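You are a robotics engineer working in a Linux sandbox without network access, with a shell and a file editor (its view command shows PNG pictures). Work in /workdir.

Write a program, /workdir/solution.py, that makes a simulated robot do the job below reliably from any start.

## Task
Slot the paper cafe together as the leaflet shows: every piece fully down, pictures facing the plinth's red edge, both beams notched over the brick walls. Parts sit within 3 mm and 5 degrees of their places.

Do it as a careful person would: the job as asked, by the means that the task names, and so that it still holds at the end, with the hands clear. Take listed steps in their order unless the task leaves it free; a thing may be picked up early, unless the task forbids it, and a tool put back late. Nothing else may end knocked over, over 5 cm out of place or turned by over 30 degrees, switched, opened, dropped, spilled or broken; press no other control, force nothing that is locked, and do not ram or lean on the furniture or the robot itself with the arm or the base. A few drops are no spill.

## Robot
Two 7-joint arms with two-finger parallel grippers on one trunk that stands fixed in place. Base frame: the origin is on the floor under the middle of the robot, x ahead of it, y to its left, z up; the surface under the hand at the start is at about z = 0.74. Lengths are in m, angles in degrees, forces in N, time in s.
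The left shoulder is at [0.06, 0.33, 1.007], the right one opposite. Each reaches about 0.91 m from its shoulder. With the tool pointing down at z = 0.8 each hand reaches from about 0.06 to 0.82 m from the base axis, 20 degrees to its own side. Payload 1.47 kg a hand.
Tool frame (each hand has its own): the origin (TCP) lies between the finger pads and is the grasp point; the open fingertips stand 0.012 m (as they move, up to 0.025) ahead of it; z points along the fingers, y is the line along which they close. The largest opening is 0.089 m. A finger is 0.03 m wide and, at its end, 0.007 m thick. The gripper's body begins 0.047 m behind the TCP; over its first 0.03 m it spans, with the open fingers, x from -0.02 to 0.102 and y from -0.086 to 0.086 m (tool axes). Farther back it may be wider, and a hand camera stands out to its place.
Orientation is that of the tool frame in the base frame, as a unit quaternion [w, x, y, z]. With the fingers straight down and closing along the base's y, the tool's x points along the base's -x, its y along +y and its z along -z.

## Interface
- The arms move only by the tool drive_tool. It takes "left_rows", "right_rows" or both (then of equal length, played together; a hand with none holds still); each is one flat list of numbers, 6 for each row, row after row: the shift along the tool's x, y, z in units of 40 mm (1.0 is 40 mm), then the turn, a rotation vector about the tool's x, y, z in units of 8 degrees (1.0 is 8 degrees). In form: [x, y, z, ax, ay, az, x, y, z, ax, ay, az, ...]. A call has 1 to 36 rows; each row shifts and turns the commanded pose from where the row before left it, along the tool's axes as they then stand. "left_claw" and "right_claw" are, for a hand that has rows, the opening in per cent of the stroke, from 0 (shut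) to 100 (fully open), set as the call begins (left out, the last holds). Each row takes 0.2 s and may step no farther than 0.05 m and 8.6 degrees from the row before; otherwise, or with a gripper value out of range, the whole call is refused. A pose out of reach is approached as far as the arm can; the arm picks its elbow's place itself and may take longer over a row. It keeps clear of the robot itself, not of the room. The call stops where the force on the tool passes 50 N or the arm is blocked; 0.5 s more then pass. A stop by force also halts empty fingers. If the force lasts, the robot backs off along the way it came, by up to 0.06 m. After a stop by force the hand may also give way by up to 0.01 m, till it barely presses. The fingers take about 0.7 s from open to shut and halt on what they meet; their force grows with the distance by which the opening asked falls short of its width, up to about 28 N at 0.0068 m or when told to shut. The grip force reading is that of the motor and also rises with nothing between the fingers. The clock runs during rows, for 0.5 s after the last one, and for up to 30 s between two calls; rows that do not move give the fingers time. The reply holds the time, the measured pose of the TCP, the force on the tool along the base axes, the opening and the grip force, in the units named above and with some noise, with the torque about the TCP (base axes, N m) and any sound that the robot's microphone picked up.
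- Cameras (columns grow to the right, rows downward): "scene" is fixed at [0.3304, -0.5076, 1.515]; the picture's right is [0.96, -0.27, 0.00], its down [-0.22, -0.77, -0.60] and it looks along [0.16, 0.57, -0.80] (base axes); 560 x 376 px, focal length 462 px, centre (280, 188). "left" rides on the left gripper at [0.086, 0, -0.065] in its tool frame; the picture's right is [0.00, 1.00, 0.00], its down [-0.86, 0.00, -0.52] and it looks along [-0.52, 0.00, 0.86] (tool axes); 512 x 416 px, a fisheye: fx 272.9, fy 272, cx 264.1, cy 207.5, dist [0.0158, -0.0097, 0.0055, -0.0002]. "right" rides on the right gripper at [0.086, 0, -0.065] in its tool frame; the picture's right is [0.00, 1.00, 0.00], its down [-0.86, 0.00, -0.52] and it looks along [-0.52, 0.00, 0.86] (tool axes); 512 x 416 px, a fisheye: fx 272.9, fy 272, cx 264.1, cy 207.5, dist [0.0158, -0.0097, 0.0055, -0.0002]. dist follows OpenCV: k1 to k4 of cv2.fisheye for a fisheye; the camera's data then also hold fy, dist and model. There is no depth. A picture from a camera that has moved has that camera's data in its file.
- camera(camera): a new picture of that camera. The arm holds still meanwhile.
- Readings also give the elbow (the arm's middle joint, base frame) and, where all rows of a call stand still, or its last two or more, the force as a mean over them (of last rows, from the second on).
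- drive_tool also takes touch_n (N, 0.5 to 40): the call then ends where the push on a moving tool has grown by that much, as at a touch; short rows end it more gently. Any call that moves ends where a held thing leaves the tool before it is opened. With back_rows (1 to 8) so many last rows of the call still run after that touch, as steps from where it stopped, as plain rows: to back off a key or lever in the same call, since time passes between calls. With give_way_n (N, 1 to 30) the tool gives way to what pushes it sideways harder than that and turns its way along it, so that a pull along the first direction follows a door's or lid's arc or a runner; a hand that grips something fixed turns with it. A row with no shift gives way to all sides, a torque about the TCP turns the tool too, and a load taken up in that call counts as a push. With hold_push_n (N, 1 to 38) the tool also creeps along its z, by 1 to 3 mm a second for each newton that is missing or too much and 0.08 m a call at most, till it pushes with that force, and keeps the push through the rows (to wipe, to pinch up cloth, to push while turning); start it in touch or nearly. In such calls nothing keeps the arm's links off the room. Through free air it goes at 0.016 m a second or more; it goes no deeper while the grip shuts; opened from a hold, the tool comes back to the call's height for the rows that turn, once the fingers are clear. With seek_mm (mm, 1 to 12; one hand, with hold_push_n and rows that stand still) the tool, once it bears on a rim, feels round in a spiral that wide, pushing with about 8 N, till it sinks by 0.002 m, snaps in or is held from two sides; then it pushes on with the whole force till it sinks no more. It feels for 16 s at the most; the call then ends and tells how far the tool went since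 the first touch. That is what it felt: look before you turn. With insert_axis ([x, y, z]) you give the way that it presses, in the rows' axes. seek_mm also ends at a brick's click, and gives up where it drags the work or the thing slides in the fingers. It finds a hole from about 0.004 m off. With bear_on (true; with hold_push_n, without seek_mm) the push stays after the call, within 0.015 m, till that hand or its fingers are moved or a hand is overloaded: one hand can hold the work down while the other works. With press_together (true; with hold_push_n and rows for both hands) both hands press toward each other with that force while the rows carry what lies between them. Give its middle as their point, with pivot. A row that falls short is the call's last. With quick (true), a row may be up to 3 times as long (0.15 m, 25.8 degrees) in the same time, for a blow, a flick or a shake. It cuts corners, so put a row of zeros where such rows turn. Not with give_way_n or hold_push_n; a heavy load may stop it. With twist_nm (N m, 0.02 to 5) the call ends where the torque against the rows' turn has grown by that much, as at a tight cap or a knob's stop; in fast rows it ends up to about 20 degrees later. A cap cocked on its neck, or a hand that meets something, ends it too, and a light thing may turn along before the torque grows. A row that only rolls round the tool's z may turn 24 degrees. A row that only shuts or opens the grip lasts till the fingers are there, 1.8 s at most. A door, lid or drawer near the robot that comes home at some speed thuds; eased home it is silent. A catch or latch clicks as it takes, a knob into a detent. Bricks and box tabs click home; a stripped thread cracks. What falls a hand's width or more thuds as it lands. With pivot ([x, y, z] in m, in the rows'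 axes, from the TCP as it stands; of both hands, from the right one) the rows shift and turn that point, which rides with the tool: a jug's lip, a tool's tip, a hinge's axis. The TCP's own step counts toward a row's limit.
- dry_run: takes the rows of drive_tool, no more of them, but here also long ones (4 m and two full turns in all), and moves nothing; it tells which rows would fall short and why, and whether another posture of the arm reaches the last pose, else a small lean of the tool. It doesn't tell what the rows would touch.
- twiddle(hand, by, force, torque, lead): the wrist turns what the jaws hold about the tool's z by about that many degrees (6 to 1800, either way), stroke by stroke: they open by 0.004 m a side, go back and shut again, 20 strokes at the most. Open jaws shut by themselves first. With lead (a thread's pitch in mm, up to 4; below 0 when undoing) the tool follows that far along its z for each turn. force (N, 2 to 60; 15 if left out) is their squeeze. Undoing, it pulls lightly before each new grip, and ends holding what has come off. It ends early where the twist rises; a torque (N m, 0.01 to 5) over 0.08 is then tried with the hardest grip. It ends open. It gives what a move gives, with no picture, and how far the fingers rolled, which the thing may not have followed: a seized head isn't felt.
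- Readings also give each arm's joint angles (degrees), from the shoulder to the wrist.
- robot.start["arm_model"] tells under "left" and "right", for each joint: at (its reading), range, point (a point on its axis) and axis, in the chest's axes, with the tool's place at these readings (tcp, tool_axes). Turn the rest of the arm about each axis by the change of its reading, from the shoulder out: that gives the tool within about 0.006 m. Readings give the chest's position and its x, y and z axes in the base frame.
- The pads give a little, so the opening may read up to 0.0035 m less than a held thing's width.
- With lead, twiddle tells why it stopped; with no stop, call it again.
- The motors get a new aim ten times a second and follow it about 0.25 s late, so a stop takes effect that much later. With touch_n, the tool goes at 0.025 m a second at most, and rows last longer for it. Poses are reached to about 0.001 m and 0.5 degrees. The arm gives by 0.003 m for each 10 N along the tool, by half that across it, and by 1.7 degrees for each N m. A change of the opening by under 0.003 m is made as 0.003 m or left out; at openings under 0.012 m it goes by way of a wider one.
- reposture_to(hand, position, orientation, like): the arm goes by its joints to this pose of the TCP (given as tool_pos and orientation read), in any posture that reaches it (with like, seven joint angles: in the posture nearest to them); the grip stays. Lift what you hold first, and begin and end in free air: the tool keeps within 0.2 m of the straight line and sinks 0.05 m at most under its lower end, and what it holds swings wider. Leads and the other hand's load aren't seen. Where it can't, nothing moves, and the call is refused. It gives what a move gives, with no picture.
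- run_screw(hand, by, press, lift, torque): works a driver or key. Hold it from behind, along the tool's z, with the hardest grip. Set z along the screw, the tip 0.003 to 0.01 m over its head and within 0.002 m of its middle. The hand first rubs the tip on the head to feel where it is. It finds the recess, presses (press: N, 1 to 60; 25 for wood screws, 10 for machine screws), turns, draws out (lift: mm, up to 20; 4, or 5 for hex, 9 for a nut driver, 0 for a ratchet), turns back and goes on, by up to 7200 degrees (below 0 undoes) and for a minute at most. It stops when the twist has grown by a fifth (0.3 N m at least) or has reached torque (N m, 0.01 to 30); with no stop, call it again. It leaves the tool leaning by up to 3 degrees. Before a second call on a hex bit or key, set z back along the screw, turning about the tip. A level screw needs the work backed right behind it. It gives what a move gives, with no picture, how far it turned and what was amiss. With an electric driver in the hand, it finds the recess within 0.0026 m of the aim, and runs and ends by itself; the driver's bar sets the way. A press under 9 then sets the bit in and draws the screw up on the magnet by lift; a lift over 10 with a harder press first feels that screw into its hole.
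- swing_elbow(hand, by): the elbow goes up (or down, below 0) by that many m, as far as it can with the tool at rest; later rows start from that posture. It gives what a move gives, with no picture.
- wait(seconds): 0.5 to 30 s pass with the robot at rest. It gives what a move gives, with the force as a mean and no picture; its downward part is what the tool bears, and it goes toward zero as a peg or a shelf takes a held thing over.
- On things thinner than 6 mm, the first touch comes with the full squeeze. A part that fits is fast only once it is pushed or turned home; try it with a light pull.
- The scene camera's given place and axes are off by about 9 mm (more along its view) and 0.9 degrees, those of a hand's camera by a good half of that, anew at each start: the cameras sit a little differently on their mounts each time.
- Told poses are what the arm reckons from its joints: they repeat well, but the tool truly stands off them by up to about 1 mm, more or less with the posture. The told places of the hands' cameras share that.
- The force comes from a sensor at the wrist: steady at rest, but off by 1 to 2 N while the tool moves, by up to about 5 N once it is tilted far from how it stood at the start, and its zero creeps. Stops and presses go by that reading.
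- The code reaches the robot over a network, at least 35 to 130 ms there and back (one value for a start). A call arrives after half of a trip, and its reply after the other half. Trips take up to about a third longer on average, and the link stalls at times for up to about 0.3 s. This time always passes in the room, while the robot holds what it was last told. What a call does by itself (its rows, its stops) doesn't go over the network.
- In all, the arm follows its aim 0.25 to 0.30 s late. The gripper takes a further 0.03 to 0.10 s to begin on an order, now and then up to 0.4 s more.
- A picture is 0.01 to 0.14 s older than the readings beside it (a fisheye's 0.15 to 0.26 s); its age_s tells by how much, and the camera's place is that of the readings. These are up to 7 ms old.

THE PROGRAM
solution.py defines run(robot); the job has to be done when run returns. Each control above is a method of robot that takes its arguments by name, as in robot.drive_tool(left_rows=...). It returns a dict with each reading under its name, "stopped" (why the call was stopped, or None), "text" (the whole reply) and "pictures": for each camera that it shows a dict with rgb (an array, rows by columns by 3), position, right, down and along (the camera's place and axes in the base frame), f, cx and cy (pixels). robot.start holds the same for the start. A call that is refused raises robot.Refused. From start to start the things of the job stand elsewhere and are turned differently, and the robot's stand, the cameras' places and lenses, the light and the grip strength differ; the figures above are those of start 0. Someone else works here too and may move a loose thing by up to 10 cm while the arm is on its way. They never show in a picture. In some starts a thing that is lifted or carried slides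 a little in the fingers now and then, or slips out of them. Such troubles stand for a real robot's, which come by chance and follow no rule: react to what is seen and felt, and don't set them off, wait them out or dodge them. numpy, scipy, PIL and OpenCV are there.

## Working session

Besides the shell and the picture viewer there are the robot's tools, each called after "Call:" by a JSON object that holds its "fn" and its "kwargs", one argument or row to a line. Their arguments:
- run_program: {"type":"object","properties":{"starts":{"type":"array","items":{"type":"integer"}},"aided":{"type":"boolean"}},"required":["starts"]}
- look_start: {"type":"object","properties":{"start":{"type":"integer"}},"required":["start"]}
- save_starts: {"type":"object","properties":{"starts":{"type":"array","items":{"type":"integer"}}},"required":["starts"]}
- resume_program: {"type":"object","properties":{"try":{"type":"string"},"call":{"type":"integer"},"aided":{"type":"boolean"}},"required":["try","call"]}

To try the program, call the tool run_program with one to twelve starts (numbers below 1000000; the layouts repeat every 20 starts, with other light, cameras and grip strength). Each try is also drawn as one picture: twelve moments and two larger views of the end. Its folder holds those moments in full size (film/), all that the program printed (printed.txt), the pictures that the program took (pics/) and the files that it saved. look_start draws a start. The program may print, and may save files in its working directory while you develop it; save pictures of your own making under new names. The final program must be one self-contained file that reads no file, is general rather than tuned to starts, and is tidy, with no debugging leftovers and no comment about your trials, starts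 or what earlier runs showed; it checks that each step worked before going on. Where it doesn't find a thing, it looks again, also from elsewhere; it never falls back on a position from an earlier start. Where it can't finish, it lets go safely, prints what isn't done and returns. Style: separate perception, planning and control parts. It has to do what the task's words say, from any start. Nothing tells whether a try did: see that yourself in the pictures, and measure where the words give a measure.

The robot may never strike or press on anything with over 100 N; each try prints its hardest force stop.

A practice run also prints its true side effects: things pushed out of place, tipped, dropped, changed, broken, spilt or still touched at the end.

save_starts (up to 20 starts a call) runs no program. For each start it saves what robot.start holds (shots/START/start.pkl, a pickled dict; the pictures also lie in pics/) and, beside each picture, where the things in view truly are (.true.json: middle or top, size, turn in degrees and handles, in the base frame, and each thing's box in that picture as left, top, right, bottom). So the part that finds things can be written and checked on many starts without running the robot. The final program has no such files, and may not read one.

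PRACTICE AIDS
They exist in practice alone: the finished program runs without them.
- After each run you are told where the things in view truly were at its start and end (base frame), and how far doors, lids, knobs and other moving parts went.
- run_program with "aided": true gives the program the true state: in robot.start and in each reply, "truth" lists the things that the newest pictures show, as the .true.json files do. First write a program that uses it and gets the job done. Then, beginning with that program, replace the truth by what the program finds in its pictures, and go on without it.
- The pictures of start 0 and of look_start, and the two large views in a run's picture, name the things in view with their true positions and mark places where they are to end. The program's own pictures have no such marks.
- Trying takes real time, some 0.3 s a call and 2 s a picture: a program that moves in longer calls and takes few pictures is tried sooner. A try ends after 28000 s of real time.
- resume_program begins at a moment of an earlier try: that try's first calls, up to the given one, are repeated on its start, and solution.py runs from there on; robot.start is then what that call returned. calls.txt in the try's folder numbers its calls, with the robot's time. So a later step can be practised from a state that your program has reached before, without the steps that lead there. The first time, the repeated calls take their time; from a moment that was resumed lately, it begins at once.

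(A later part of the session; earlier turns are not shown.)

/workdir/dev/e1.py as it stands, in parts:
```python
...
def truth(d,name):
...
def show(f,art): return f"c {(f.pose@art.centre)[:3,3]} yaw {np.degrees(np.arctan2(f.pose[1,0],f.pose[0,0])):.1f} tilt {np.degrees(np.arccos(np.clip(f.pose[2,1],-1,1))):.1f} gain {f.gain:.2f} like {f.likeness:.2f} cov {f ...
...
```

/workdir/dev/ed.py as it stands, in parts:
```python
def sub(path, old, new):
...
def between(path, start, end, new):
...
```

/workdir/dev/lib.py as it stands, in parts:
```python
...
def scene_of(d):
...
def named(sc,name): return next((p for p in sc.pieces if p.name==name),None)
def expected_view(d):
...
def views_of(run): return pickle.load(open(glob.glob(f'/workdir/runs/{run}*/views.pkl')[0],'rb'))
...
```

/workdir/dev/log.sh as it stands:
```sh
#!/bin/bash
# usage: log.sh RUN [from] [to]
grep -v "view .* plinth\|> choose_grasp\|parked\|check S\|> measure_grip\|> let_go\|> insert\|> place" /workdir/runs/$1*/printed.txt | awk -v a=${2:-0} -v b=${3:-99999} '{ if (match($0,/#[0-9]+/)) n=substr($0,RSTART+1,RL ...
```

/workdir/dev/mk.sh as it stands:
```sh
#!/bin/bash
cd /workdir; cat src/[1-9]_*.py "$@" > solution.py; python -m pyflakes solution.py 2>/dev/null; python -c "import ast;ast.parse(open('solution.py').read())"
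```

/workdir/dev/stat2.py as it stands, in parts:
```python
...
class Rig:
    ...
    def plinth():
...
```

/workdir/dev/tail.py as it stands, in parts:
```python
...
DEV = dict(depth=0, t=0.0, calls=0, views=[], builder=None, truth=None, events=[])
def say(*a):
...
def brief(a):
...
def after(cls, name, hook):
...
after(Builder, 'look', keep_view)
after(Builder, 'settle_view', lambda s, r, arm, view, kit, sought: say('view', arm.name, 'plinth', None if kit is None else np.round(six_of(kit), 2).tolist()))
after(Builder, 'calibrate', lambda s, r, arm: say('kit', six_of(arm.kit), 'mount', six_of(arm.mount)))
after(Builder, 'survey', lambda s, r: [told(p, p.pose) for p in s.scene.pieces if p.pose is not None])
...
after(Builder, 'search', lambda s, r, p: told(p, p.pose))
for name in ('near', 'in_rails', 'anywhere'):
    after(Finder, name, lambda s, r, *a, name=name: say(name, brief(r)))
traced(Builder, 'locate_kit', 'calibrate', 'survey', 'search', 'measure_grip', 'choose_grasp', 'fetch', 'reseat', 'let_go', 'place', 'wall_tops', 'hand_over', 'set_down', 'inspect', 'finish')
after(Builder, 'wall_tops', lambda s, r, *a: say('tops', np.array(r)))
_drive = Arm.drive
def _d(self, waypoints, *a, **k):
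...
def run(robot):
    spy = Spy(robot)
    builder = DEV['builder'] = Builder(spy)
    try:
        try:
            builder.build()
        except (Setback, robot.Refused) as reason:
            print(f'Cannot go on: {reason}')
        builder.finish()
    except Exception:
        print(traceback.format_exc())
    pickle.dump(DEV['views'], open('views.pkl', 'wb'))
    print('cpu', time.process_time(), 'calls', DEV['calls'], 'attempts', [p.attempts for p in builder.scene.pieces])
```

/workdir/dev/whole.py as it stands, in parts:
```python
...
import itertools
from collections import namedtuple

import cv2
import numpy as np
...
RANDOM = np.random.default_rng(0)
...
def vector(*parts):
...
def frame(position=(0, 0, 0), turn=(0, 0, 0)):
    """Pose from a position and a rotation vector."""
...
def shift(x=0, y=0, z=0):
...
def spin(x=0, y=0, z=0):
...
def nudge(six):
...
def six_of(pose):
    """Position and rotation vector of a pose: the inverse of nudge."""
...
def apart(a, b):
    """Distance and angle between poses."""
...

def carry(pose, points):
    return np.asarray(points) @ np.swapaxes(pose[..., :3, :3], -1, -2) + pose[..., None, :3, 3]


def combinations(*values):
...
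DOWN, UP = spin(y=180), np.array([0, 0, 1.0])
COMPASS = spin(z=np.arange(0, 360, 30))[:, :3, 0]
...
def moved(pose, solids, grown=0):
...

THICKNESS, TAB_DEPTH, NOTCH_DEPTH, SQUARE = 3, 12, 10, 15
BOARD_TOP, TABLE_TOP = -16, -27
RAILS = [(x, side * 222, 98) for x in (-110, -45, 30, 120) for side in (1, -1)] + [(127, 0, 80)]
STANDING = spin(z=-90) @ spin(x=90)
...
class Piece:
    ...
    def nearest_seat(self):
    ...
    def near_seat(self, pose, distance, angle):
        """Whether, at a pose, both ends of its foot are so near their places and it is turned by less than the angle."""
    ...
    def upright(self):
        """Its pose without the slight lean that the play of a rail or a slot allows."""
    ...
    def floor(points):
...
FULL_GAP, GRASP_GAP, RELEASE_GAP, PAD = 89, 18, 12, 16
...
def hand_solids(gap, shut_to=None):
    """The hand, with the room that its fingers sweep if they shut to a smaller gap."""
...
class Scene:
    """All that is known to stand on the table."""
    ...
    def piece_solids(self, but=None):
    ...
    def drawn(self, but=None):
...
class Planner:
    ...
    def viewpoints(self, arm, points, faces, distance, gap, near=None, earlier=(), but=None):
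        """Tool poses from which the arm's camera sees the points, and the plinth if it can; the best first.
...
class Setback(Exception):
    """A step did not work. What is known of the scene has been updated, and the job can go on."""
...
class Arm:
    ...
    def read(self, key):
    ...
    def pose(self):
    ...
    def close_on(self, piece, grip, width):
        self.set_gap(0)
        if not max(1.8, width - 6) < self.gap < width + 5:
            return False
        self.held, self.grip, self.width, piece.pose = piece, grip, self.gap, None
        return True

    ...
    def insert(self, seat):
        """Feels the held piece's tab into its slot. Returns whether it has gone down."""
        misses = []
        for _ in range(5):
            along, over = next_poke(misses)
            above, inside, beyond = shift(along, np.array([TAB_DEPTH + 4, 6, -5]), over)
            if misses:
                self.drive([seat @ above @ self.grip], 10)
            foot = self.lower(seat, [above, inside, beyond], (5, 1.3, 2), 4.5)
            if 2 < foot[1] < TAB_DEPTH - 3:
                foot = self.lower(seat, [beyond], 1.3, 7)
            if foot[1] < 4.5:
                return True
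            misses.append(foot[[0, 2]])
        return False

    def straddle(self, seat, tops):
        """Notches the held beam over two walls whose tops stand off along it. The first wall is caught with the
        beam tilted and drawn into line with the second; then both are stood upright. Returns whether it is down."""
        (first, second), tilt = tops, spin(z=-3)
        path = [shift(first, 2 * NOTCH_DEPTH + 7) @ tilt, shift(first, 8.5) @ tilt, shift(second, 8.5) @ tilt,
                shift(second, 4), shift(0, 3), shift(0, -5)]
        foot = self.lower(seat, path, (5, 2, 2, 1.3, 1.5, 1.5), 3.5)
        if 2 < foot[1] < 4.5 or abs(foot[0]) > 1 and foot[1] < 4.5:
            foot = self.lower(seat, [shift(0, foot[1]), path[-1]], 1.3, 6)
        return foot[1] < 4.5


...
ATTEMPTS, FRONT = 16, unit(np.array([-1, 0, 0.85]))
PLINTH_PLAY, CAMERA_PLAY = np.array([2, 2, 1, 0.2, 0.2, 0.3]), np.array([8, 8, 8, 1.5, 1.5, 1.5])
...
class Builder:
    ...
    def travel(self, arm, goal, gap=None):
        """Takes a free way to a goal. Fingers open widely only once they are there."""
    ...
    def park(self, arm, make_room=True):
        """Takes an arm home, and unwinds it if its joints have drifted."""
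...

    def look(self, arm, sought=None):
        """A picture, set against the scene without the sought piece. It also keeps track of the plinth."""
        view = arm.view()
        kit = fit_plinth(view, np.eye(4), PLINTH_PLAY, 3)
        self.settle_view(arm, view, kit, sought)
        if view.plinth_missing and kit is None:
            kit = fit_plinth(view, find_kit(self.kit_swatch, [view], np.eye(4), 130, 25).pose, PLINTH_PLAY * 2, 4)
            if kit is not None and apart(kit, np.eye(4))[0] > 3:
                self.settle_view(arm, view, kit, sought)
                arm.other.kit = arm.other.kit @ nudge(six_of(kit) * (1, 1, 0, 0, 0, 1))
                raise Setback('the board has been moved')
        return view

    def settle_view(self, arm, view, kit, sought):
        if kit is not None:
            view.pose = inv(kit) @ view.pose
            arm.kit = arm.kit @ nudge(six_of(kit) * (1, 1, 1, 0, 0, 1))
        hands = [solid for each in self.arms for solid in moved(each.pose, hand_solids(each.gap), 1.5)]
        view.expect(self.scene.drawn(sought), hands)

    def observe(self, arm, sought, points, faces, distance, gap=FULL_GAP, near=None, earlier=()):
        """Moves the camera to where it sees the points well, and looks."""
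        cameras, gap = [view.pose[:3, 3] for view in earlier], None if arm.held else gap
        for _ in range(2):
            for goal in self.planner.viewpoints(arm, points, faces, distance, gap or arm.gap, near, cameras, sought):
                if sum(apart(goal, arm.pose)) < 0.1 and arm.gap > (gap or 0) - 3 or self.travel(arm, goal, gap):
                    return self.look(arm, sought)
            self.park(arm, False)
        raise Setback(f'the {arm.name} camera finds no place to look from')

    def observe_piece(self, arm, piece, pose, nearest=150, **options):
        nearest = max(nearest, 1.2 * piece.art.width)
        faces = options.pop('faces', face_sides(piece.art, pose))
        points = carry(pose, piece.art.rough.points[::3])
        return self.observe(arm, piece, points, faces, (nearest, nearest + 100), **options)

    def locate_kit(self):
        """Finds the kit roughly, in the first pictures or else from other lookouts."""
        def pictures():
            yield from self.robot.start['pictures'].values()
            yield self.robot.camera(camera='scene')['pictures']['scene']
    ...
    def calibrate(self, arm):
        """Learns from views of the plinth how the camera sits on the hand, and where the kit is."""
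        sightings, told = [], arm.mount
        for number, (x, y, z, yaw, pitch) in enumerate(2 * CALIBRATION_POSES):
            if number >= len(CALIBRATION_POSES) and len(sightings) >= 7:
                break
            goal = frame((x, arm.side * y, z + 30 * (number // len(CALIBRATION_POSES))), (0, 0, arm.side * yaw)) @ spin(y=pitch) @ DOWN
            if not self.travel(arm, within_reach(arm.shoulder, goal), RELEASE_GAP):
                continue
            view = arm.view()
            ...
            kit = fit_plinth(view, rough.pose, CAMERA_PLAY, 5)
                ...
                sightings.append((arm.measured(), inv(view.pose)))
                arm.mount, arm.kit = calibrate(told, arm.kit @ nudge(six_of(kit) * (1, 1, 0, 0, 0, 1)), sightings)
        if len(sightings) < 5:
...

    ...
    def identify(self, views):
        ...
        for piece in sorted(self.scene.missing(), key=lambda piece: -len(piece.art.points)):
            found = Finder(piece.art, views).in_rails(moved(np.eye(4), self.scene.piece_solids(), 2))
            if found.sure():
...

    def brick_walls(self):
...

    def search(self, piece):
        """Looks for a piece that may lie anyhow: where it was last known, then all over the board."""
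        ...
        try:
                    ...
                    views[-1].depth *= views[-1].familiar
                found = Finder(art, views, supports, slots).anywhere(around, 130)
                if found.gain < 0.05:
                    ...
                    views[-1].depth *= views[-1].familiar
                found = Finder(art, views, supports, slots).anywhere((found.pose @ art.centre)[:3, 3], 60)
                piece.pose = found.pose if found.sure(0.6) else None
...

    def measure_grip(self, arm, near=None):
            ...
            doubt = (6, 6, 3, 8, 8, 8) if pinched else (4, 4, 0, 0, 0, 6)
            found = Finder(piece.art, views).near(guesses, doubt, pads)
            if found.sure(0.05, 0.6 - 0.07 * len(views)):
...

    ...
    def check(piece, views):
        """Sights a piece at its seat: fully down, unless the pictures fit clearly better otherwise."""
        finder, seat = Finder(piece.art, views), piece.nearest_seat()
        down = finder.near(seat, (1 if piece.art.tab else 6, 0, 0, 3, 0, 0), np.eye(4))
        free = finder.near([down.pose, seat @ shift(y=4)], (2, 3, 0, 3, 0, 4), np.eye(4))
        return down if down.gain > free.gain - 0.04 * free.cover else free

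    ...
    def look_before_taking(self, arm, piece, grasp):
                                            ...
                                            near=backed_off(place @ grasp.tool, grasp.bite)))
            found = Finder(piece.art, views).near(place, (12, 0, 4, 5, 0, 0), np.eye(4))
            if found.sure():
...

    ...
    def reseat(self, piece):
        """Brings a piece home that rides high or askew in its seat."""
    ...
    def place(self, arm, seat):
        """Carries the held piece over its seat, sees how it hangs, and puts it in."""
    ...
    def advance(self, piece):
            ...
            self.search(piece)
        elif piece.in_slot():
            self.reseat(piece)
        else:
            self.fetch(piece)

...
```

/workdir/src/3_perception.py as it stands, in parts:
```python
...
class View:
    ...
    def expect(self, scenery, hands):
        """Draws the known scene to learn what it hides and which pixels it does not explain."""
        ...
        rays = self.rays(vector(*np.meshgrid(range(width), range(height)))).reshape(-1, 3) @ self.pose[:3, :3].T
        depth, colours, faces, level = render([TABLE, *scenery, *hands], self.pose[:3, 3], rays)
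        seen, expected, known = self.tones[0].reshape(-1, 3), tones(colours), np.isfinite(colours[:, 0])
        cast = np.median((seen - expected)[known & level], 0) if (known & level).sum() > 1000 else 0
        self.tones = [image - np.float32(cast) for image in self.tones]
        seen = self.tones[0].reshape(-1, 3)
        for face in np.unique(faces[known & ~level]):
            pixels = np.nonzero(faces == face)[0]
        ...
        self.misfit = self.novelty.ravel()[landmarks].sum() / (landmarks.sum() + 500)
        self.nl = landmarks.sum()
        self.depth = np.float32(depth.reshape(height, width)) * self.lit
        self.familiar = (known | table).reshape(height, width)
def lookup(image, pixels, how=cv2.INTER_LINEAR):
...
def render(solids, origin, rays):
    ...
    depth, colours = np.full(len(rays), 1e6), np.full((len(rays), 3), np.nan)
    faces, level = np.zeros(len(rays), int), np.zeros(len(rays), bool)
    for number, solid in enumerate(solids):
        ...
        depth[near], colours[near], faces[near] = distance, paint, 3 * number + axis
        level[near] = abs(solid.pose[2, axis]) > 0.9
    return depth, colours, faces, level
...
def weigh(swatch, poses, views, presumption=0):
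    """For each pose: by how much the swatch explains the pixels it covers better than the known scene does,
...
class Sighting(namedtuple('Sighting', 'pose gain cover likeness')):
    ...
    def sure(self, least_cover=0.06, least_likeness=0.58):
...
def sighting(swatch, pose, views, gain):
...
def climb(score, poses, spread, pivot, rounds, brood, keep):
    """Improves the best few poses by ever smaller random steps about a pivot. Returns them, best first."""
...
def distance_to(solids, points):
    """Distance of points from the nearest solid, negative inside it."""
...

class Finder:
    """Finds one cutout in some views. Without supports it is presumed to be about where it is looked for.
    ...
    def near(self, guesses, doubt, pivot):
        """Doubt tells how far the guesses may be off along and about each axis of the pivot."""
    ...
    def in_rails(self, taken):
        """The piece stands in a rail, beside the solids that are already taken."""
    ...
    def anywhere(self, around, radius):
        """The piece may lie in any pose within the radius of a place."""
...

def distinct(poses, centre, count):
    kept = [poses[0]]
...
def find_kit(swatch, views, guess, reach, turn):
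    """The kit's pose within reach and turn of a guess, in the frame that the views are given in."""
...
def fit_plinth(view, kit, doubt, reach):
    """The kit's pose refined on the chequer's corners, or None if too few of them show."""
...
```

```bash
cd /workdir/dev; cat ed.py; cat > p_.py <<'E'
from ed import *
sub(3,"        self.nl = landmarks.sum()\n","")
between(3,"class Finder:","def distinct(",'''class Matcher:
    """Scores poses of one cutout in some views, less a penalty for those that it can hardly be in."""

    def __init__(self, art, views, penalty, presumption):
        self.art, self.views, self.penalty, self.presumption = art, views, penalty, presumption

    def score(self, swatch, poses):
        return weigh(swatch, poses, self.views, self.presumption) - len(self.views) * self.penalty(poses)

    def rough(self, poses):
        return self.score(self.art.rough, poses)

    def fine(self, poses):
        return self.score(self.art.fine, poses)

    def polish(self, poses, freedom, pivot):
        """The best of some roughly right poses, fitted closely along the free axes."""
        spread = np.array([1, 1, 1, 2, 2, 1.5]) * (np.asarray(freedom) > 0)
        poses = climb(self.fine, poses, 1.5 * spread, pivot, 8, 16, 4)
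        poses = climb(self.fine, poses, 0.7 * spread, pivot, 12, 30, 1)
        return sighting(self.art.fine, poses[0], self.views, self.fine(poses)[0])


def find_near(art, views, guesses, doubt, pivot=np.eye(4), slack=1):
    """Doubt tells how far the guesses may be off along and about each axis of the pivot, slack times that at most."""
    guesses, doubt = np.reshape(guesses, (-1, 4, 4)), np.array(doubt)
    to_first = inv(guesses[0] @ pivot)
    spanned = six_of(to_first @ guesses @ pivot)

    def out_of_bounds(poses):
        offsets = six_of(to_first @ poses @ pivot)
        excess = np.maximum(spanned.min(0) - offsets, offsets - spanned.max(0)) - slack * doubt - 0.2
        return 0.1 * np.maximum(excess, 0).sum(-1)

    matcher = Matcher(art, views, out_of_bounds, 0.6)
    steps = nudge(RANDOM.uniform(-1, 1, (800 // len(guesses), 1, 6)) * doubt)
    poses = (guesses @ pivot @ steps @ inv(pivot)).reshape(-1, 4, 4)
    poses = climb(matcher.rough, poses, np.minimum(doubt / 2, 4), pivot, 6, 16, 12)
    return matcher.polish(np.concatenate([guesses, poses]), doubt, pivot)


def find_in_rails(art, views, taken):
    """The cutout stands in a rail, beside the solids that are already taken."""
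    def overleaning(poses):
        return 0.1 * np.maximum(np.degrees(abs(poses[:, 2, 2])) - LEAN - 1, 0)

    places = np.array([shift(x, y + along, BOARD_TOP) @ STANDING for x, y, half in RAILS
                       for along in np.arange(-half, half, 3)])
    places = places[distance_to(taken, carry(places, art.rough.points)).min(-1) > 0]
    matcher, freedom = Matcher(art, views, overleaning, 0.6), np.array([2, 0, 0, 2, 0, 0])
    return matcher.polish(climb(matcher.rough, places, freedom, np.eye(4), 4, 10, 24), freedom, np.eye(4))


def unrest(art, poses, supports, slots):
    """How far poses are from resting on the supports, or in a slot, without sinking in or toppling."""
    points = carry(np.float32(poses), np.float32(art.rim))
    distance, lowered = distance_to(supports, points), distance_to(supports, points - np.float32(2 * UP))
    in_slot = distance_to(slots, points) < 1
    distance[in_slot], lowered[in_slot] = THICKNESS / 2, 0
    clear, sunk = np.maximum(distance - 2.5, 0), np.clip(1.2 - distance, 0, 3).mean(-1)
    afloat = (clear + 5 * np.maximum(lowered - distance + 1, 0)).min(-1)
    spread = (points - carry(poses, art.balance)) @ np.float32(COMPASS.T)
    toppling = -(spread - 6 * clear[..., None]).max(1).min(-1) * ~in_slot.any(-1)
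    return 0.15 * sunk + 0.008 * np.minimum(afloat, 20) + 0.003 * np.clip(toppling - 3, 0, 30)


def find_anywhere(art, views, supports, slots, around, radius, hints=()):
    """The cutout may lie in any pose within the radius of a place. Hints are poses that are worth trying."""
    matcher = Matcher(art, views, lambda poses: unrest(art, poses, supports, slots), 0)
    centre, size = art.centre, max(art.width, art.height)
    middles = likely_spots(views, around, radius, size, 9000)
    poses = frame(middles, Rotation.random(len(middles), RANDOM).as_rotvec(degrees=True))
    heading, flip, *slope = RANDOM.uniform((0, 0, -12, -12), (360, 2, 12, 12), (len(middles) // 3, 4)).T
    poses[::3] = frame(middles[::3], vector(*slope, 0)) @ spin(z=heading) @ spin(y=180 * np.floor(flip))
    poses[1::3] = frame(middles[1::3], vector(*slope, 0)) @ spin(z=heading) @ STANDING
    spread = np.array([size / 10 + 3, size / 10 + 3, 4, 12, 12, 12])
    poses = climb(matcher.rough, poses @ inv(centre), spread, centre, 8, 8, 240)
    poses = distinct(climb(matcher.rough, poses, spread / 2, centre, 8, 16, 60), centre, 6)
    flip, roll = combinations((0, 180), range(0, 360, 90))
    poses = np.array([*poses, *hints])[:, None] @ centre @ spin(y=flip) @ spin(z=roll) @ inv(centre)
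    poses = distinct(climb(matcher.rough, poses.reshape(-1, 4, 4), spread * 0.6, centre, 14, 16, 56), centre, 6)
    return max((matcher.polish(pose[None], np.ones(6), centre) for pose in [*poses, *hints]), key=attrgetter('gain'))


def likely_spots(views, around, radius, size, count):
    """Random spots, most of them where every view shows something unexplained."""
    steps = np.arange(-radius, radius, 4.0)
    x, y, z = np.meshgrid(around[0] + steps, around[1] + steps, np.arange(TABLE_TOP, 115, 4.0), indexing='ij')
    spots = vector(x, y, z).reshape(len(steps), -1, 3)
    votes = np.zeros(spots.shape[:2])
    for view in views:
        seen = carry(inv(view.pose), spots)
        pixels = view.pixels(seen)
        in_sight = lookup(view.depth, pixels, cv2.INTER_NEAREST) > norm(seen, axis=-1)
        votes += in_sight * (lookup(cv2.GaussianBlur(view.novelty, (0, 0), size / 12), pixels) - 0.1)
    odds = np.maximum(votes.ravel(), 1e-3) ** 4
    return spots.reshape(-1, 3)[RANDOM.choice(len(odds), count, p=odds / odds.sum())]


''')
sub(1,"from collections import namedtuple\n","from collections import namedtuple\nfrom operator import attrgetter\n")
sub(2,"THICKNESS, TAB_DEPTH, NOTCH_DEPTH, SQUARE = 3, 12, 10, 15\n","THICKNESS, TAB_DEPTH, NOTCH_DEPTH, SQUARE = 3, 12, 10, 15\nLEAN = 3  # the most that a slot or a rail lets a piece lean\n")
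sub(5,"if not max(1.8, width - 6) < self.gap < width + 5:","if not max(1.8, width - 6) < self.gap < 1.06 * width + 2:")
sub(5,"""            if foot[1] < 4.5:
                return True
""","""            if foot[1] < 4.5:
                return foot[1] > -3.5
""")
sub(5,"        return foot[1] < 4.5\n","        return -3.5 < foot[1] < 4.5\n")
between(6,"    def look(self, arm, sought=None):","    def observe_piece(",'''    def look(self, arm, sought=None):
        """A picture, set against the scene without the sought piece. It also keeps track of the plinth."""
        view = arm.view()
        kit = fit_plinth(view, np.eye(4), PLINTH_PLAY, 3)
        if kit is not None:
            view.pose, arm.kit = inv(kit) @ view.pose, arm.kit @ nudge(six_of(kit) * (1, 1, 1, 0, 0, 1))
        hands = [solid for each in self.arms for solid in moved(each.pose, hand_solids(each.gap), 1.5)]
        view.expect(self.scene.drawn(sought), hands)
        return view

    def aim_camera(self, arm, sought, points, faces, distance, gap=FULL_GAP, near=None, earlier=()):
        """Moves the camera to where it sees the points well."""
        cameras, gap = [view.pose[:3, 3] for view in earlier], None if arm.held else gap
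        for _ in range(2):
            for goal in self.planner.viewpoints(arm, points, faces, distance, gap or arm.gap, near, cameras, sought):
                if sum(apart(goal, arm.pose)) < 0.1 and arm.gap > (gap or 0) - 3 or self.travel(arm, goal, gap):
                    return
            self.park(arm, False)
        raise Setback(f'the {arm.name} camera finds no place to look from')

    def observe(self, arm, sought, *where, **options):
        self.aim_camera(arm, sought, *where, **options)
        view = self.look(arm, sought)
        if view.misfit > 0.15:
            self.relocate(arm)
        return view

    def relocate(self, arm):
        """Looks at the whole board from high over the red edge, in case it has been moved."""
        views, points = [], vector(*combinations((-110, -60, 0), (-180, -60, 0, 60, 180)), 1)
        while len(views) < 3:
            self.aim_camera(arm, None, points, [FRONT], (300, 380), earlier=views)
            views.append(arm.view())
            rough = find_kit(self.kit_swatch, views, np.eye(4), 130, 25)
            kit = fit_plinth(views[-1], level(rough.pose), 2 * PLINTH_PLAY, 5)
            if kit is not None and rough.sure(0):
                if apart(kit, np.eye(4))[0] < 3:
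                    return
                for each in self.arms:
                    each.kit = each.kit @ level(kit)
                raise Setback('the board has been moved')

''')
sub(6,"arm.kit @ nudge(six_of(kit) * (1, 1, 0, 0, 0, 1)), sightings)","arm.kit @ level(kit), sightings)")
sub(1,"def carry(pose, points):",'''def level(pose):
    """A small move without its lift and tilt."""
    return nudge(six_of(pose) * (1, 1, 0, 0, 0, 1))


def carry(pose, points):''')
s=open('/workdir/src/3_perception.py').read()
s=s.replace("faces, level = render","faces, upward = render").replace("known & level","known & upward").replace("known & ~level","known & ~upward").replace("faces, level = np.zeros","faces, upward = np.zeros").replace("level[near] = ","upward[near] = ").replace("colours, faces, level\n","colours, faces, upward\n")
open('/workdir/src/3_perception.py','w').write(s)
sub(6,"found = Finder(piece.art, views).in_rails(moved(np.eye(4), self.scene.piece_solids(), 2))","found = find_in_rails(piece.art, views, moved(np.eye(4), self.scene.piece_solids(), 2))")
sub(6,"Finder(art, views, supports, slots).anywhere(around, 130)","find_anywhere(art, views, supports, slots, around, 130)")
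sub(6,"Finder(art, views, supports, slots).anywhere((found.pose @ art.centre)[:3, 3], 60)","find_anywhere(art, views, supports, slots, (found.pose @ art.centre)[:3, 3], 60, [found.pose])")
sub(6,"Finder(piece.art, views).near(guesses, doubt, pads)","find_near(piece.art, views, guesses, doubt, pads, 4)")
sub(6,"""        finder, seat = Finder(piece.art, views), piece.nearest_seat()
        down = finder.near(seat, (1 if piece.art.tab else 6, 0, 0, 3, 0, 0), np.eye(4))
        free = finder.near([down.pose, seat @ shift(y=4)], (2, 3, 0, 3, 0, 4), np.eye(4))
""","""        seat = piece.nearest_seat()
        down = find_near(piece.art, views, seat, (1 if piece.art.tab else 6, 0, 0, LEAN, 0, 0))
        free = find_near(piece.art, views, [down.pose, seat @ shift(y=4)], (2, 3, 0, LEAN, 0, 4), slack=2)
""")
sub(6,"Finder(piece.art, views).near(place, (12, 0, 4, 5, 0, 0), np.eye(4))","find_near(piece.art, views, place, (12, 0, 3, LEAN, 0, 0))")
E
python p_.py; grep -n "level" ../src/3* | head; cat e1.py
```

```text
def sub(path, old, new):
    path='/workdir/src/'+[f for f in __import__('os').listdir('/workdir/src') if f.startswith(str(path))][0] if isinstance(path,int) else path
    s=open(path).read()
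    assert s.count(old)==1, (path, s.count(old), old)
    open(path,'w').write(s.replace(old,new))
def between(path, start, end, new):
    path='/workdir/src/'+[f for f in __import__('os').listdir('/workdir/src') if f.startswith(str(path))][0] if isinstance(path,int) else path
    s=open(path).read()
    assert s.count(start)==1, (path, s.count(start), start)
    a=s.index(start); b=s.index(end,a+1) if end else len(s)
    open(path,'w').write(s[:a]+new+s[b:])
from lib import *
V={d['call']:d for d in views_of('014')}
def truth(d,name):
    key=name.replace('left ','').replace('right ','')
    T=d['truth']; pl=[t for t in T if 'plinth' in t['name']]
    p0=np.array(pl[0]['centre'])*1000+(0,0,8) if pl else d['plinth']
    return [(np.array(t['centre'])*1000-p0,t['yaw'],t['tilt']) for t in T if key in t['name']]
def show(f,art): return f"c {(f.pose@art.centre)[:3,3]} yaw {np.degrees(np.arctan2(f.pose[1,0],f.pose[0,0])):.1f} tilt {np.degrees(np.arccos(np.clip(f.pose[2,1],-1,1))):.1f} gain {f.gain:.2f} like {f.likeness:.2f} cov {f.cover:.2f} {f.sure()}"
if __name__=='__main__':
  for c in (145,170,199,222,250,296,300,328,332,339,382,386,790,899):
    d=V[c]; v,sc=expected_view(d); p=named(sc,d['sought']); a=[a for a in d['arms'] if a['held']][0]
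    pose=a['pose']@inv(a['grip']); down=across(-UP,pose[:3,2]); pads=frame((a['grip']@shift(z=fingertip(3)-5))[:3,3]*(1,1,0))
    t=time.time(); f=Finder(p.art,[v]).near(frame(np.arange(0,30,4)[:,None]*down)@pose,(4,4,0,0,0,6),pads)
    print(c,p.name,show(f,p.art),truth(d,p.name),f'{time.time()-t:.1f}s', norm(v.pose[:3,3]-pose[:3,3]).round())
  for c in (133,159,187,211,239,282,316,570,779,864):
    d=V[c]; v,sc=expected_view(d); p=named(sc,d['sought']); place=p.rail_place()
    f=Finder(p.art,[v]).near(place,(12,0,0,5,0,0),np.eye(4))
    print(c,p.name,show(f,p.art),truth(d,p.name),norm(v.pose[:3,3]-place[:3,3]).round())
```

```bash
cd /workdir/dev; cat > p_.py <<'E'
from ed import *
sub(6,"""        points = carry(pose, piece.art.rough.points[::3])
        return self.observe(arm, piece, points, faces,""","""        points = carry(pose, piece.art.rough.points[::2])
        points = points[np.argsort(points[:, 2])[len(points) // 3:]]
        return self.observe(arm, piece, points, faces,""")
T='/workdir/dev/tail.py'
sub(T,"after(Builder, 'settle_view', lambda s, r, arm, view, kit, sought: say('view', arm.name, 'plinth', None if kit is None else np.round(six_of(kit), 2).tolist()))\n",
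"""_fit = fit_plinth
def fit_plinth(*a):
    DEV['fit'] = _fit(*a); return DEV['fit']
after(Builder, 'look', lambda s, r, arm, *a: say('view', arm.name, 'plinth', None if DEV['fit'] is None else np.round(six_of(DEV['fit']), 1).tolist(), f'misfit {r.misfit:.2f}'))
_attempt = Builder.attempt
def _a(self, step, piece):
    DEV.setdefault('states', []).append(dict(call=DEV['calls'], pieces=[(p.pose, p.last_seen, p.attempts) for p in self.scene.pieces],
        arms=[dict(kit=a.kit, mount=a.mount, grip=a.grip, width=a.width, held=a.held and a.held.name, aim=a.aim, doubt=a.doubt) for a in self.arms],
        readings={k: v for k, v in self.arms[0].readings.items() if k.startswith(('left', 'right', 'chest'))}))
    return _attempt(self, step, piece)
Builder.attempt = _a
""")
sub(T,"""for name in ('near', 'in_rails', 'anywhere'):
    after(Finder, name, lambda s, r, *a, name=name: say(name, brief(r)))
""","""for name in ('near', 'in_rails', 'anywhere'):
    def _w(*a, f=globals()['find_' + name], name=name, **k):
        r = f(*a, **k); say(name, brief(r)); return r
    globals()['find_' + name] = _w
""")
sub(T,"'hand_over', 'set_down',","'hand_over', 'set_down', 'relocate',")
sub(T,"    pickle.dump(DEV['views'], open('views.pkl', 'wb'))\n","    pickle.dump(DEV['views'], open('views.pkl', 'wb')); pickle.dump(DEV.get('states'), open('states.pkl', 'wb'))\n")
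E
python p_.py; cat > e5.py <<'E'
from lib import *
from e1 import truth, show
from multiprocessing import Pool
def job(run):
    V=views_of(run); out=[]
    first=[d for d in V if d['sought'] is None][:4]
    views=[expected_view(d)[0] for d in first]; sc=Scene()
    for p in sorted(sc.pieces,key=lambda p:-len(p.art.points)):
        f=find_in_rails(p.art,views,moved(np.eye(4),sc.piece_solids(),2))
        if f.sure(): p.pose=f.pose
        out.append(f'{p.name[:6]}{np.round(f.pose[:2,3]).astype(int)}{f.likeness:.2f}/{f.gain/f.cover:.2f}')
    return run+' '+' '.join(out)
for r in Pool(2).map(job,['014','015','018']): print(r)
V={d['call']:d for d in views_of('018')}
for cs in ((399,),(402,),(399,402)):
    vs=[expected_view(V[c])[0] for c in cs]; p=named(scene_of(V[399]),'awning beam')
    f=find_near(p.art,vs,p.upright(),(12,0,3,LEAN,0,0)); print(cs,show(f,p.art),truth(V[402],p.name))
E
OMP_NUM_THREADS=1 python e5.py 2>&1 | cut -c1-600
```

```text
014 stripe[127   0]0.91/0.49 left b[120 222]0.83/0.53 right [ 120 -222]0.77/0.48 awning[-110 -222]0.88/0.52 buntin[-110  223]0.71/0.23 dresse[  30 -265]0.79/0.44 counte[ 30 256]0.92/0.55 espres[  30 -175]0.82/0.44 pot pl[ 30 160]0.94/0.62 round [-45 291]0.87/0.34 flower[ -45 -286]0.04/0.01 chalkb[-45 222]0.82/0.41 blue c[-45 160]0.82/0.38 red ch[ -45 -165]0.65/0.33
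015 stripe[127   0]0.90/0.47 left b[120 222]0.83/0.51 right [ 120 -222]0.79/0.48 awning[-110 -222]0.89/0.41 buntin[-110  223]0.77/0.30 dresse[  30 -265]0.84/0.47 counte[ 30 256]0.92/0.52 espres[  30 -175]0.88/0.44 pot pl[ 30 160]0.93/0.62 round [-45 291]0.86/0.30 flower[ -45 -270]0.87/0.45 chalkb[-45 223]0.83/0.44 blue c[-45 160]0.81/0.40 red ch[ -45 -165]0.84/0.43
018 stripe[127   0]0.89/0.45 left b[120 222]0.82/0.50 right [ 120 -222]0.81/0.45 awning[-110 -221]0.79/0.24 buntin[-110  222]0.88/0.32 dresse[  30 -265]0.81/0.43 counte[ 30 256]0.88/0.40 espres[  30 -175]0.87/0.39 pot pl[ 30 160]0.91/0.49 round [-45 290]0.89/0.34 flower[ -45 -269]0.76/0.25 chalkb[-45 222]0.83/0.45 blue c[-45 160]0.76/0.37 red ch[ -45 -165]0.74/0.29
(399,) c [-114.26 -212.37    2.96] yaw -90.0 tilt 3.2 gain -0.00 like -0.03 cov 0.01 False [(array([-109., -223.,    3.]), -90.0, 0)]
(402,) c [-108.93 -223.83    2.97] yaw -90.0 tilt 2.6 gain 0.06 like 0.82 cov 0.21 True [(array([-109., -223.,    3.]), -90.0, 0)]
(399, 402) c [-109.43 -223.78    2.93] yaw -90.0 tilt 1.2 gain 0.06 like 0.73 cov 0.25 True [(array([-109., -223.,    3.]), -90.0, 0)]
```

```bash
cd /workdir/dev; cat > p_.py <<'E'
from ed import *
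sub(6,"""        elif piece.in_slot():
            self.reseat(piece)
""","""        elif piece.in_slot() or self.under_beam(piece):
            self.reseat(piece)
""")
sub(6,"""    def search(self, piece):""","""    def under_beam(self, piece):
        \"\"\"Whether a piece is a wall that cannot be lifted without pulling a beam off.\"\"\"
        beams = [each for each in self.scene.pieces if not each.art.tab and each.near_seat(each.pose, 20, 20)]
        return bool(beams) and piece in self.brick_walls() and piece.near_seat(piece.pose, 15, 15)

    def search(self, piece):""")
E
python p_.py; cd ..; dev/mk.sh dev/tail.py
```

```text
(no output)
```

Call:
{"fn": "run_program", "kwargs": {
  "starts": [2],
  "aided": true
}}

```text
start 2: the program ran to its end; ended at 1763 s after 895 calls; force stops 0; side effects: none; picture: runs/019_start2/film.png
truly, at the start (base frame, m): espresso machine cutout middle [0.45, -0.165, 0.787], turned -90.0 degrees; dresser cutout middle [0.45, -0.255, 0.79], turned -90.0 degrees; counter cutout middle [0.45, 0.265, 0.781], turned -90.0 degrees; pot plant cutout middle [0.45, 0.17, 0.783], turned -90.0 degrees; red chair cutout middle [0.375, -0.155, 0.778], turned -90.0 degrees; round table cutout middle [0.375, 0.3, 0.776], turned -90.0 degrees; blue chair cutout middle [0.375, 0.17, 0.778], turned -90.0 degrees; flower box cutout middle [0.375, -0.26, 0.771], turned -90.0 degrees; chalkboard cutout middle [0.375, 0.232, 0.775], turned -90.0 degrees; striped wall cutout middle [0.547, 0.01, 0.807], turned -90.0 degrees; brick wall cutout middle [0.54, 0.232, 0.807], turned -90.0 degrees; brick wall cutout middle [0.54, -0.212, 0.807], turned -90.0 degrees; bunting beam cutout middle [0.31, 0.232, 0.764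], turned -90.0 degrees; awning beam cutout middle [0.31, -0.212, 0.77], turned -90.0 degrees; chequered plinth middle [0.42, 0.01, 0.759], turned -90.0 degrees; blue project board middle [0.425, 0.01, 0.751], turned -90.0 degrees
truly, at the end (base frame, m): espresso machine cutout middle [0.458, 0.045, 0.792], turned -90.0 degrees; dresser cutout middle [0.458, -0.025, 0.795], turned -90.0 degrees; counter cutout middle [0.431, 0.03, 0.785], turned -90.0 degrees; pot plant cutout middle [0.431, -0.042, 0.788], turned -90.0 degrees; red chair cutout middle [0.403, 0.042, 0.783], turned -90.0 degrees; round table cutout middle [0.403, 0.008, 0.78], turned -90.0 degrees; blue chair cutout middle [0.403, -0.027, 0.783], turned -90.0 degrees; flower box cutout middle [0.37, 0.059, 0.776], turned -90.0 degrees; chalkboard cutout middle [0.37, -0.044, 0.78], turned -90.0 degrees; striped wall cutout middle [0.484, 0.01, 0.811], turned -90.0 degrees; brick wall cutout middle [0.422, 0.089, 0.811], turned -180.0 degrees; brick wall cutout middle [0.422, -0.07, 0.811], turned -180.0 degrees; bunting beam cutout middle [0.462, 0.01, 0.86], turned -90.0 degrees; awning beam cutout middle [0.382, 0.01, 0.866], turned -90.0 degrees
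 view left plinth None misfit 0.09
1582.9 #823    anywhere S([ 11.8  96.8   9.1 144.6 -81.9 -52.4] gain -0.00 like 0.49 cover 0.08)
1596.0 #825    > unfold left
1600.7 #826    parked left [  15.  -48.  -16.  142.  -12.   85. -145.]
1602.9 #829    view right plinth None misfit 0.07
1605.8 #832    view right plinth None misfit 0.07
1610.7 #835    view right plinth None misfit 0.09
1616.6 #838    view right plinth None misfit 0.03
1616.6 #838    anywhere S([ 201.3 -231.6  -18.2   -4.1    5.5 -101.9] gain 0.00 like 0.48 cover 0.00)
1616.6 #838    parked left [  15.  -48.  -16.  142.  -12.   85. -145.]
1629.0 #841    view right plinth None misfit 0.03
1638.8 #845    view right plinth [-0.0, 0.4, 0.7, 0.1, -0.0, -0.1] misfit 0.04
1642.7 #848    view right plinth None misfit 0.12
1647.2 #851    view right plinth None misfit 0.03
1647.2 #851    anywhere S([  52.8 -104.7  109.6   30.9 -156.2    9.7] gain -0.00 like 0.98 cover 0.00)
espresso machine: it is nowhere to be seen
1647.2 #851  > search  striped wall
1661.7 #853    parked right [  27.  -51.  -24.  142.  -18.   87. -137.]
1664.9 #856    view left plinth [0.2, -0.4, -0.8, 0.0, 0.3, -0.2] misfit 0.05
1673.7 #859    view left plinth None misfit 0.06
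1679.0 #862    view left plinth None misfit 0.14
1681.9 #865    view left plinth None misfit 0.06
1681.9 #865    anywhere S([ 76.9   4.   -9.2  78.8 -74.8 -65.3] gain 0.03 like 0.67 cover 0.81)
1681.9 #865    parked right [  27.  -51.  -24.  142.  -18.   87. -137.]
1693.6 #868    view left plinth None misfit 0.10
1697.3 #871    view left plinth None misfit 0.13
1703.6 #874    view left plinth [0.0, 0.2, 0.1, 0.3, 0.1, 0.1] misfit 0.04
1707.2 #877    view left plinth [-0.0, 0.5, 0.4, -0.0, -0.0, -0.2] misfit 0.09
1707.2 #877    anywhere S([ 65.4   0.6 -11.2  71.9 -71.4 -67.6] gain 0.13 like 0.66 cover 1.12)
1721.6 #880    view left plinth None misfit 0.20
1721.6 #880    > relocate  left
1742.4 #892    view left plinth [0.1, -0.3, -0.5, 0.0, 0.0, 0.1] misfit 0.05
1742.4 #892    anywhere S([ 65.4   0.4 -11.2  71.9 -71.3 -67.5] gain 0.30 like 0.68 cover 1.92)
1742.4 #892    = striped wall centre [62.2  0.3 44.7] yaw -89.6 tilt 3.2  TRUE [62.  1. 44.] yaw -90.0 tilt 3
1742.4 #892  > finish 
1761.2 #894    > unfold left
1763.0 #895    parked left [  14.  -48.  -16.  142.  -12.   84. -145.]
1763.0 #895    parked right [  27.  -51.  -24.  142.  -18.   87. -137.]
Not in place: espresso machine
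cpu 434.263664228 calls 895 attempts [17, 3, 2, 2, 2, 2, 2, 2, 2, 4, 2, 4, 2, 2]
```

View /workdir/runs/019_start2/film.png

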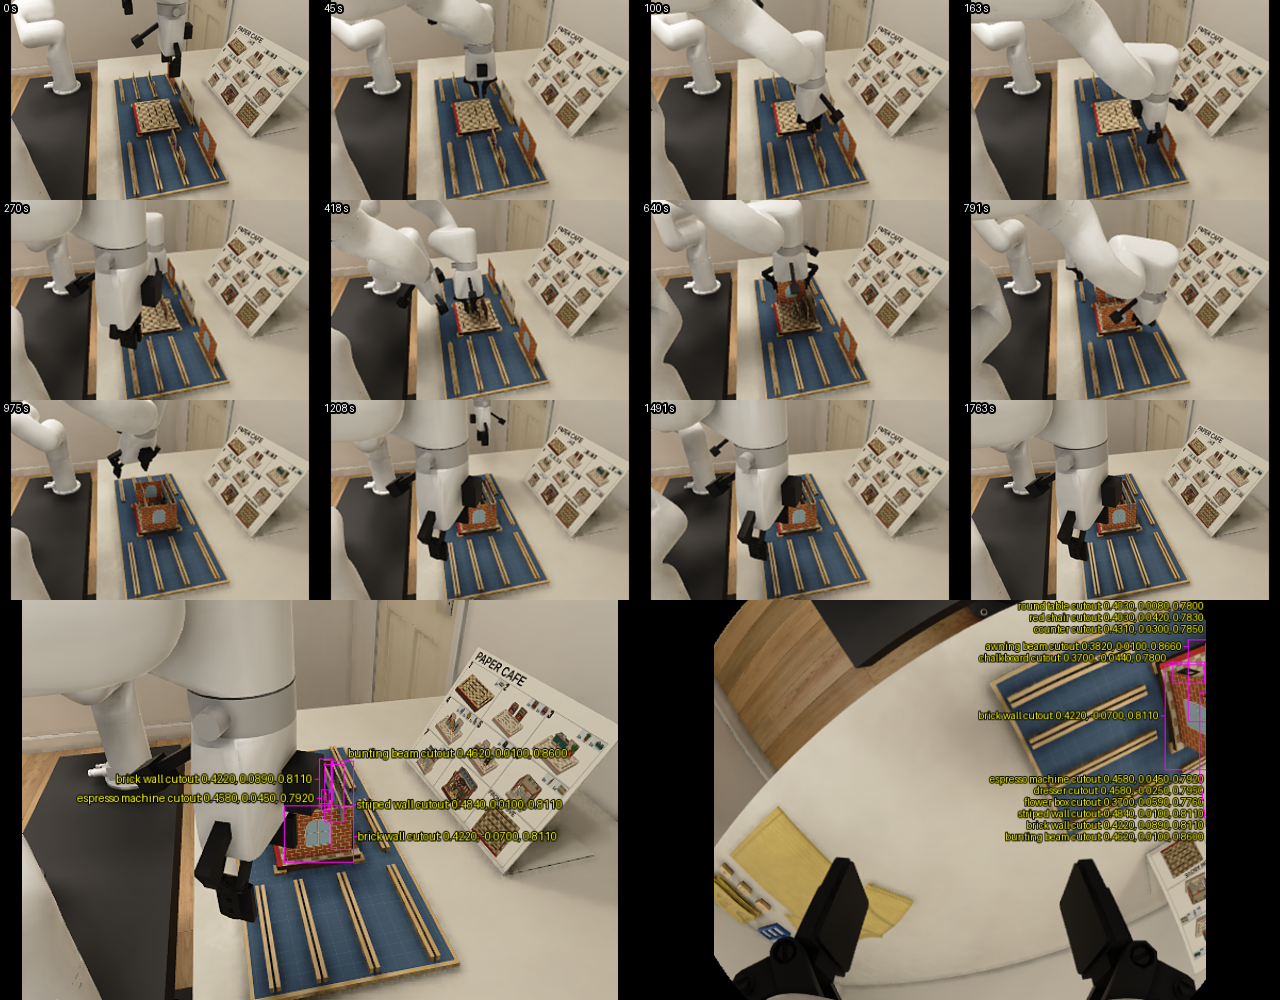

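```bash
cd /workdir; grep -n "^[a-z]\|relocate\|SHORT\|tops\|> inspect\|reseat" runs/019*/printed.txt | cut -c1-120 | head -40; a=$(grep "> inspect" runs/019*/printed.txt | sed 's/.*#\([0-9]*\).*/\1/'); dev/log.sh 019 $a $((a+50)) | grep -v near | cut -c1-130 | head -60
```

```text
57:espresso machine: it slipped out of the fingers
170: 319.3 #187      > relocate  right
412:right brick wall: it does not go in
446: 780.5 #416    > wall_tops  right
457: 805.3 #425    tops [-5.4 -0.5]
486: 861.9 #451    > wall_tops  left
497: 871.9 #458    tops [-0.2 -0.2]
515: 896.0 #471  > inspect 
539:espresso machine: it is not in its seat
596:striped wall: it is not in its seat
606: 962.5 #506    > relocate  right
624: 996.3 #524    > relocate  left
629:1034.5 #542    > relocate  left
635:1081.0 #561    > relocate  left
637:1101.1 #573    > relocate  left
641:1132.8 #588    > relocate  left
667:1266.5 #652    > relocate  right
675:espresso machine: it is nowhere to be seen
680:1333.5 #682    > relocate  left
683:1351.9 #697    > relocate  left
686:1378.5 #709    > relocate  left
694:1439.6 #734    > relocate  left
697:1467.1 #746    > relocate  left
704:1486.4 #763    > relocate  left
752:espresso machine: it is nowhere to be seen
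767:1721.6 #880    > relocate  left
776:cpu 434.263664228 calls 895 attempts [17, 3, 2, 2, 2, 2, 2, 2, 2, 4, 2, 4, 2, 2]
 896.0 #471 = awning beam centre [-41. 0.3 99. ] yaw -90.0 tilt 3.0 TRUE [-40. 0. 99.] yaw -90.0 tilt 0
 896.0 #471 > inspect 
 915.5 #482 = espresso machine centre [35.8 35.4 24. ] yaw -90.0 tilt 0.3 TRUE [36. 36. 25.] yaw -90.0 tilt 0
 920.0 #485 = espresso machine centre [36.2 36. 24. ] yaw -90.0 tilt 0.2 TRUE [36. 36. 25.] yaw -90.0 tilt 0
 923.3 #488 = espresso machine centre [36.1 35.9 24. ] yaw -90.0 tilt 0.1 TRUE [36. 36. 25.] yaw -90.0 tilt 0
 927.5 #491 = espresso machine centre [36.1 35.9 24. ] yaw -90.0 tilt 0.2 TRUE [36. 36. 25.] yaw -90.0 tilt 0
espresso machine: it is not in its seat
 927.5 #491 = dresser centre [ 36. -33.8 27.5] yaw -90.0 tilt 0.0 TRUE [ 36. -34. 28.] yaw -90.0 tilt 0
 932.7 #494 = dresser centre [ 36.2 -33.7 27.5] yaw -90.0 tilt 0.3 TRUE [ 36. -34. 28.] yaw -90.0 tilt 0
 932.7 #494 = pot plant centre [ 8.7 -51.8 20.5] yaw -90.0 tilt 0.5 TRUE [ 9. -51. 21.] yaw -90.0 tilt 0
 932.7 #494 = counter centre [ 9.3 19.8 17.5] yaw -90.0 tilt 0.5 TRUE [ 9. 21. 18.] yaw -90.0 tilt 0
 932.7 #494 = blue chair centre [-18.8 -36.9 15. ] yaw -90.0 tilt 0.4 TRUE [-19. -36. 16.] yaw -90.0 tilt 0
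 932.7 #494 = round table centre [-18.6 -2.1 12.7] yaw -90.0 tilt 0.9 TRUE [-19. -1. 13.] yaw -90.0 tilt 0
 932.7 #494 = red chair centre [-18.7 32.6 15. ] yaw -90.0 tilt 0.6 TRUE [-19. 33. 16.] yaw -90.0 tilt 0
 932.7 #494 = flower box centre [-52. 49.9 8. ] yaw -90.0 tilt 0.1 TRUE [-52. 50. 9.] yaw -90.0 tilt 0
 932.7 #494 = chalkboard centre [-51.7 -53.8 12.2] yaw -90.0 tilt 0.7 TRUE [-52. -53. 13.] yaw -90.0 tilt 0
 932.7 #494 = striped wall centre [61.2 0.1 43.9] yaw -90.0 tilt 2.9 TRUE [62. 1. 44.] yaw -90.0 tilt 3
 945.0 #497 = striped wall centre [61.7 -0.1 44. ] yaw -90.0 tilt 2.4 TRUE [62. 1. 44.] yaw -90.0 tilt 3
 948.6 #500 = striped wall centre [61.6 -0.2 44. ] yaw -90.0 tilt 2.4 TRUE [62. 1. 44.] yaw -90.0 tilt 3
 957.1 #503 = striped wall centre [61.7 -0.2 44. ] yaw -90.0 tilt 2.4 TRUE [62. 1. 44.] yaw -90.0 tilt 3
striped wall: it is not in its seat
 957.1 #503 = left brick wall centre [-0.5 80.2 44. ] yaw 180.0 tilt 0.2 TRUE [ 0. 80. 44.] yaw -180.0 tilt 0 | [ 0. -80. 44.] yaw
 957.1 #503 = right brick wall centre [ -1.1 -79.8 44. ] yaw -180.0 tilt 0.2 TRUE [ 0. 80. 44.] yaw -180.0 tilt 0 | [ 0. -80. 44.]
 962.5 #506 > relocate right
 979.2 #515 = right brick wall centre [ -1. -79.2 44. ] yaw -180.0 tilt 0.9 TRUE [ 0. 80. 44.] yaw -180.0 tilt 0 | [ 0. -80. 44.] 
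 979.2 #515 = bunting beam centre [39.7 0.2 93.5] yaw -90.0 tilt 1.5 TRUE [40. 1. 93.] yaw -90.0 tilt 0
 979.2 #515 = awning beam centre [-40.5 0.2 99. ] yaw -90.0 tilt 1.4 TRUE [-40. 0. 99.] yaw -90.0 tilt 0
 979.2 #515 > search espresso machine
 985.5 #517 > unfold right
```

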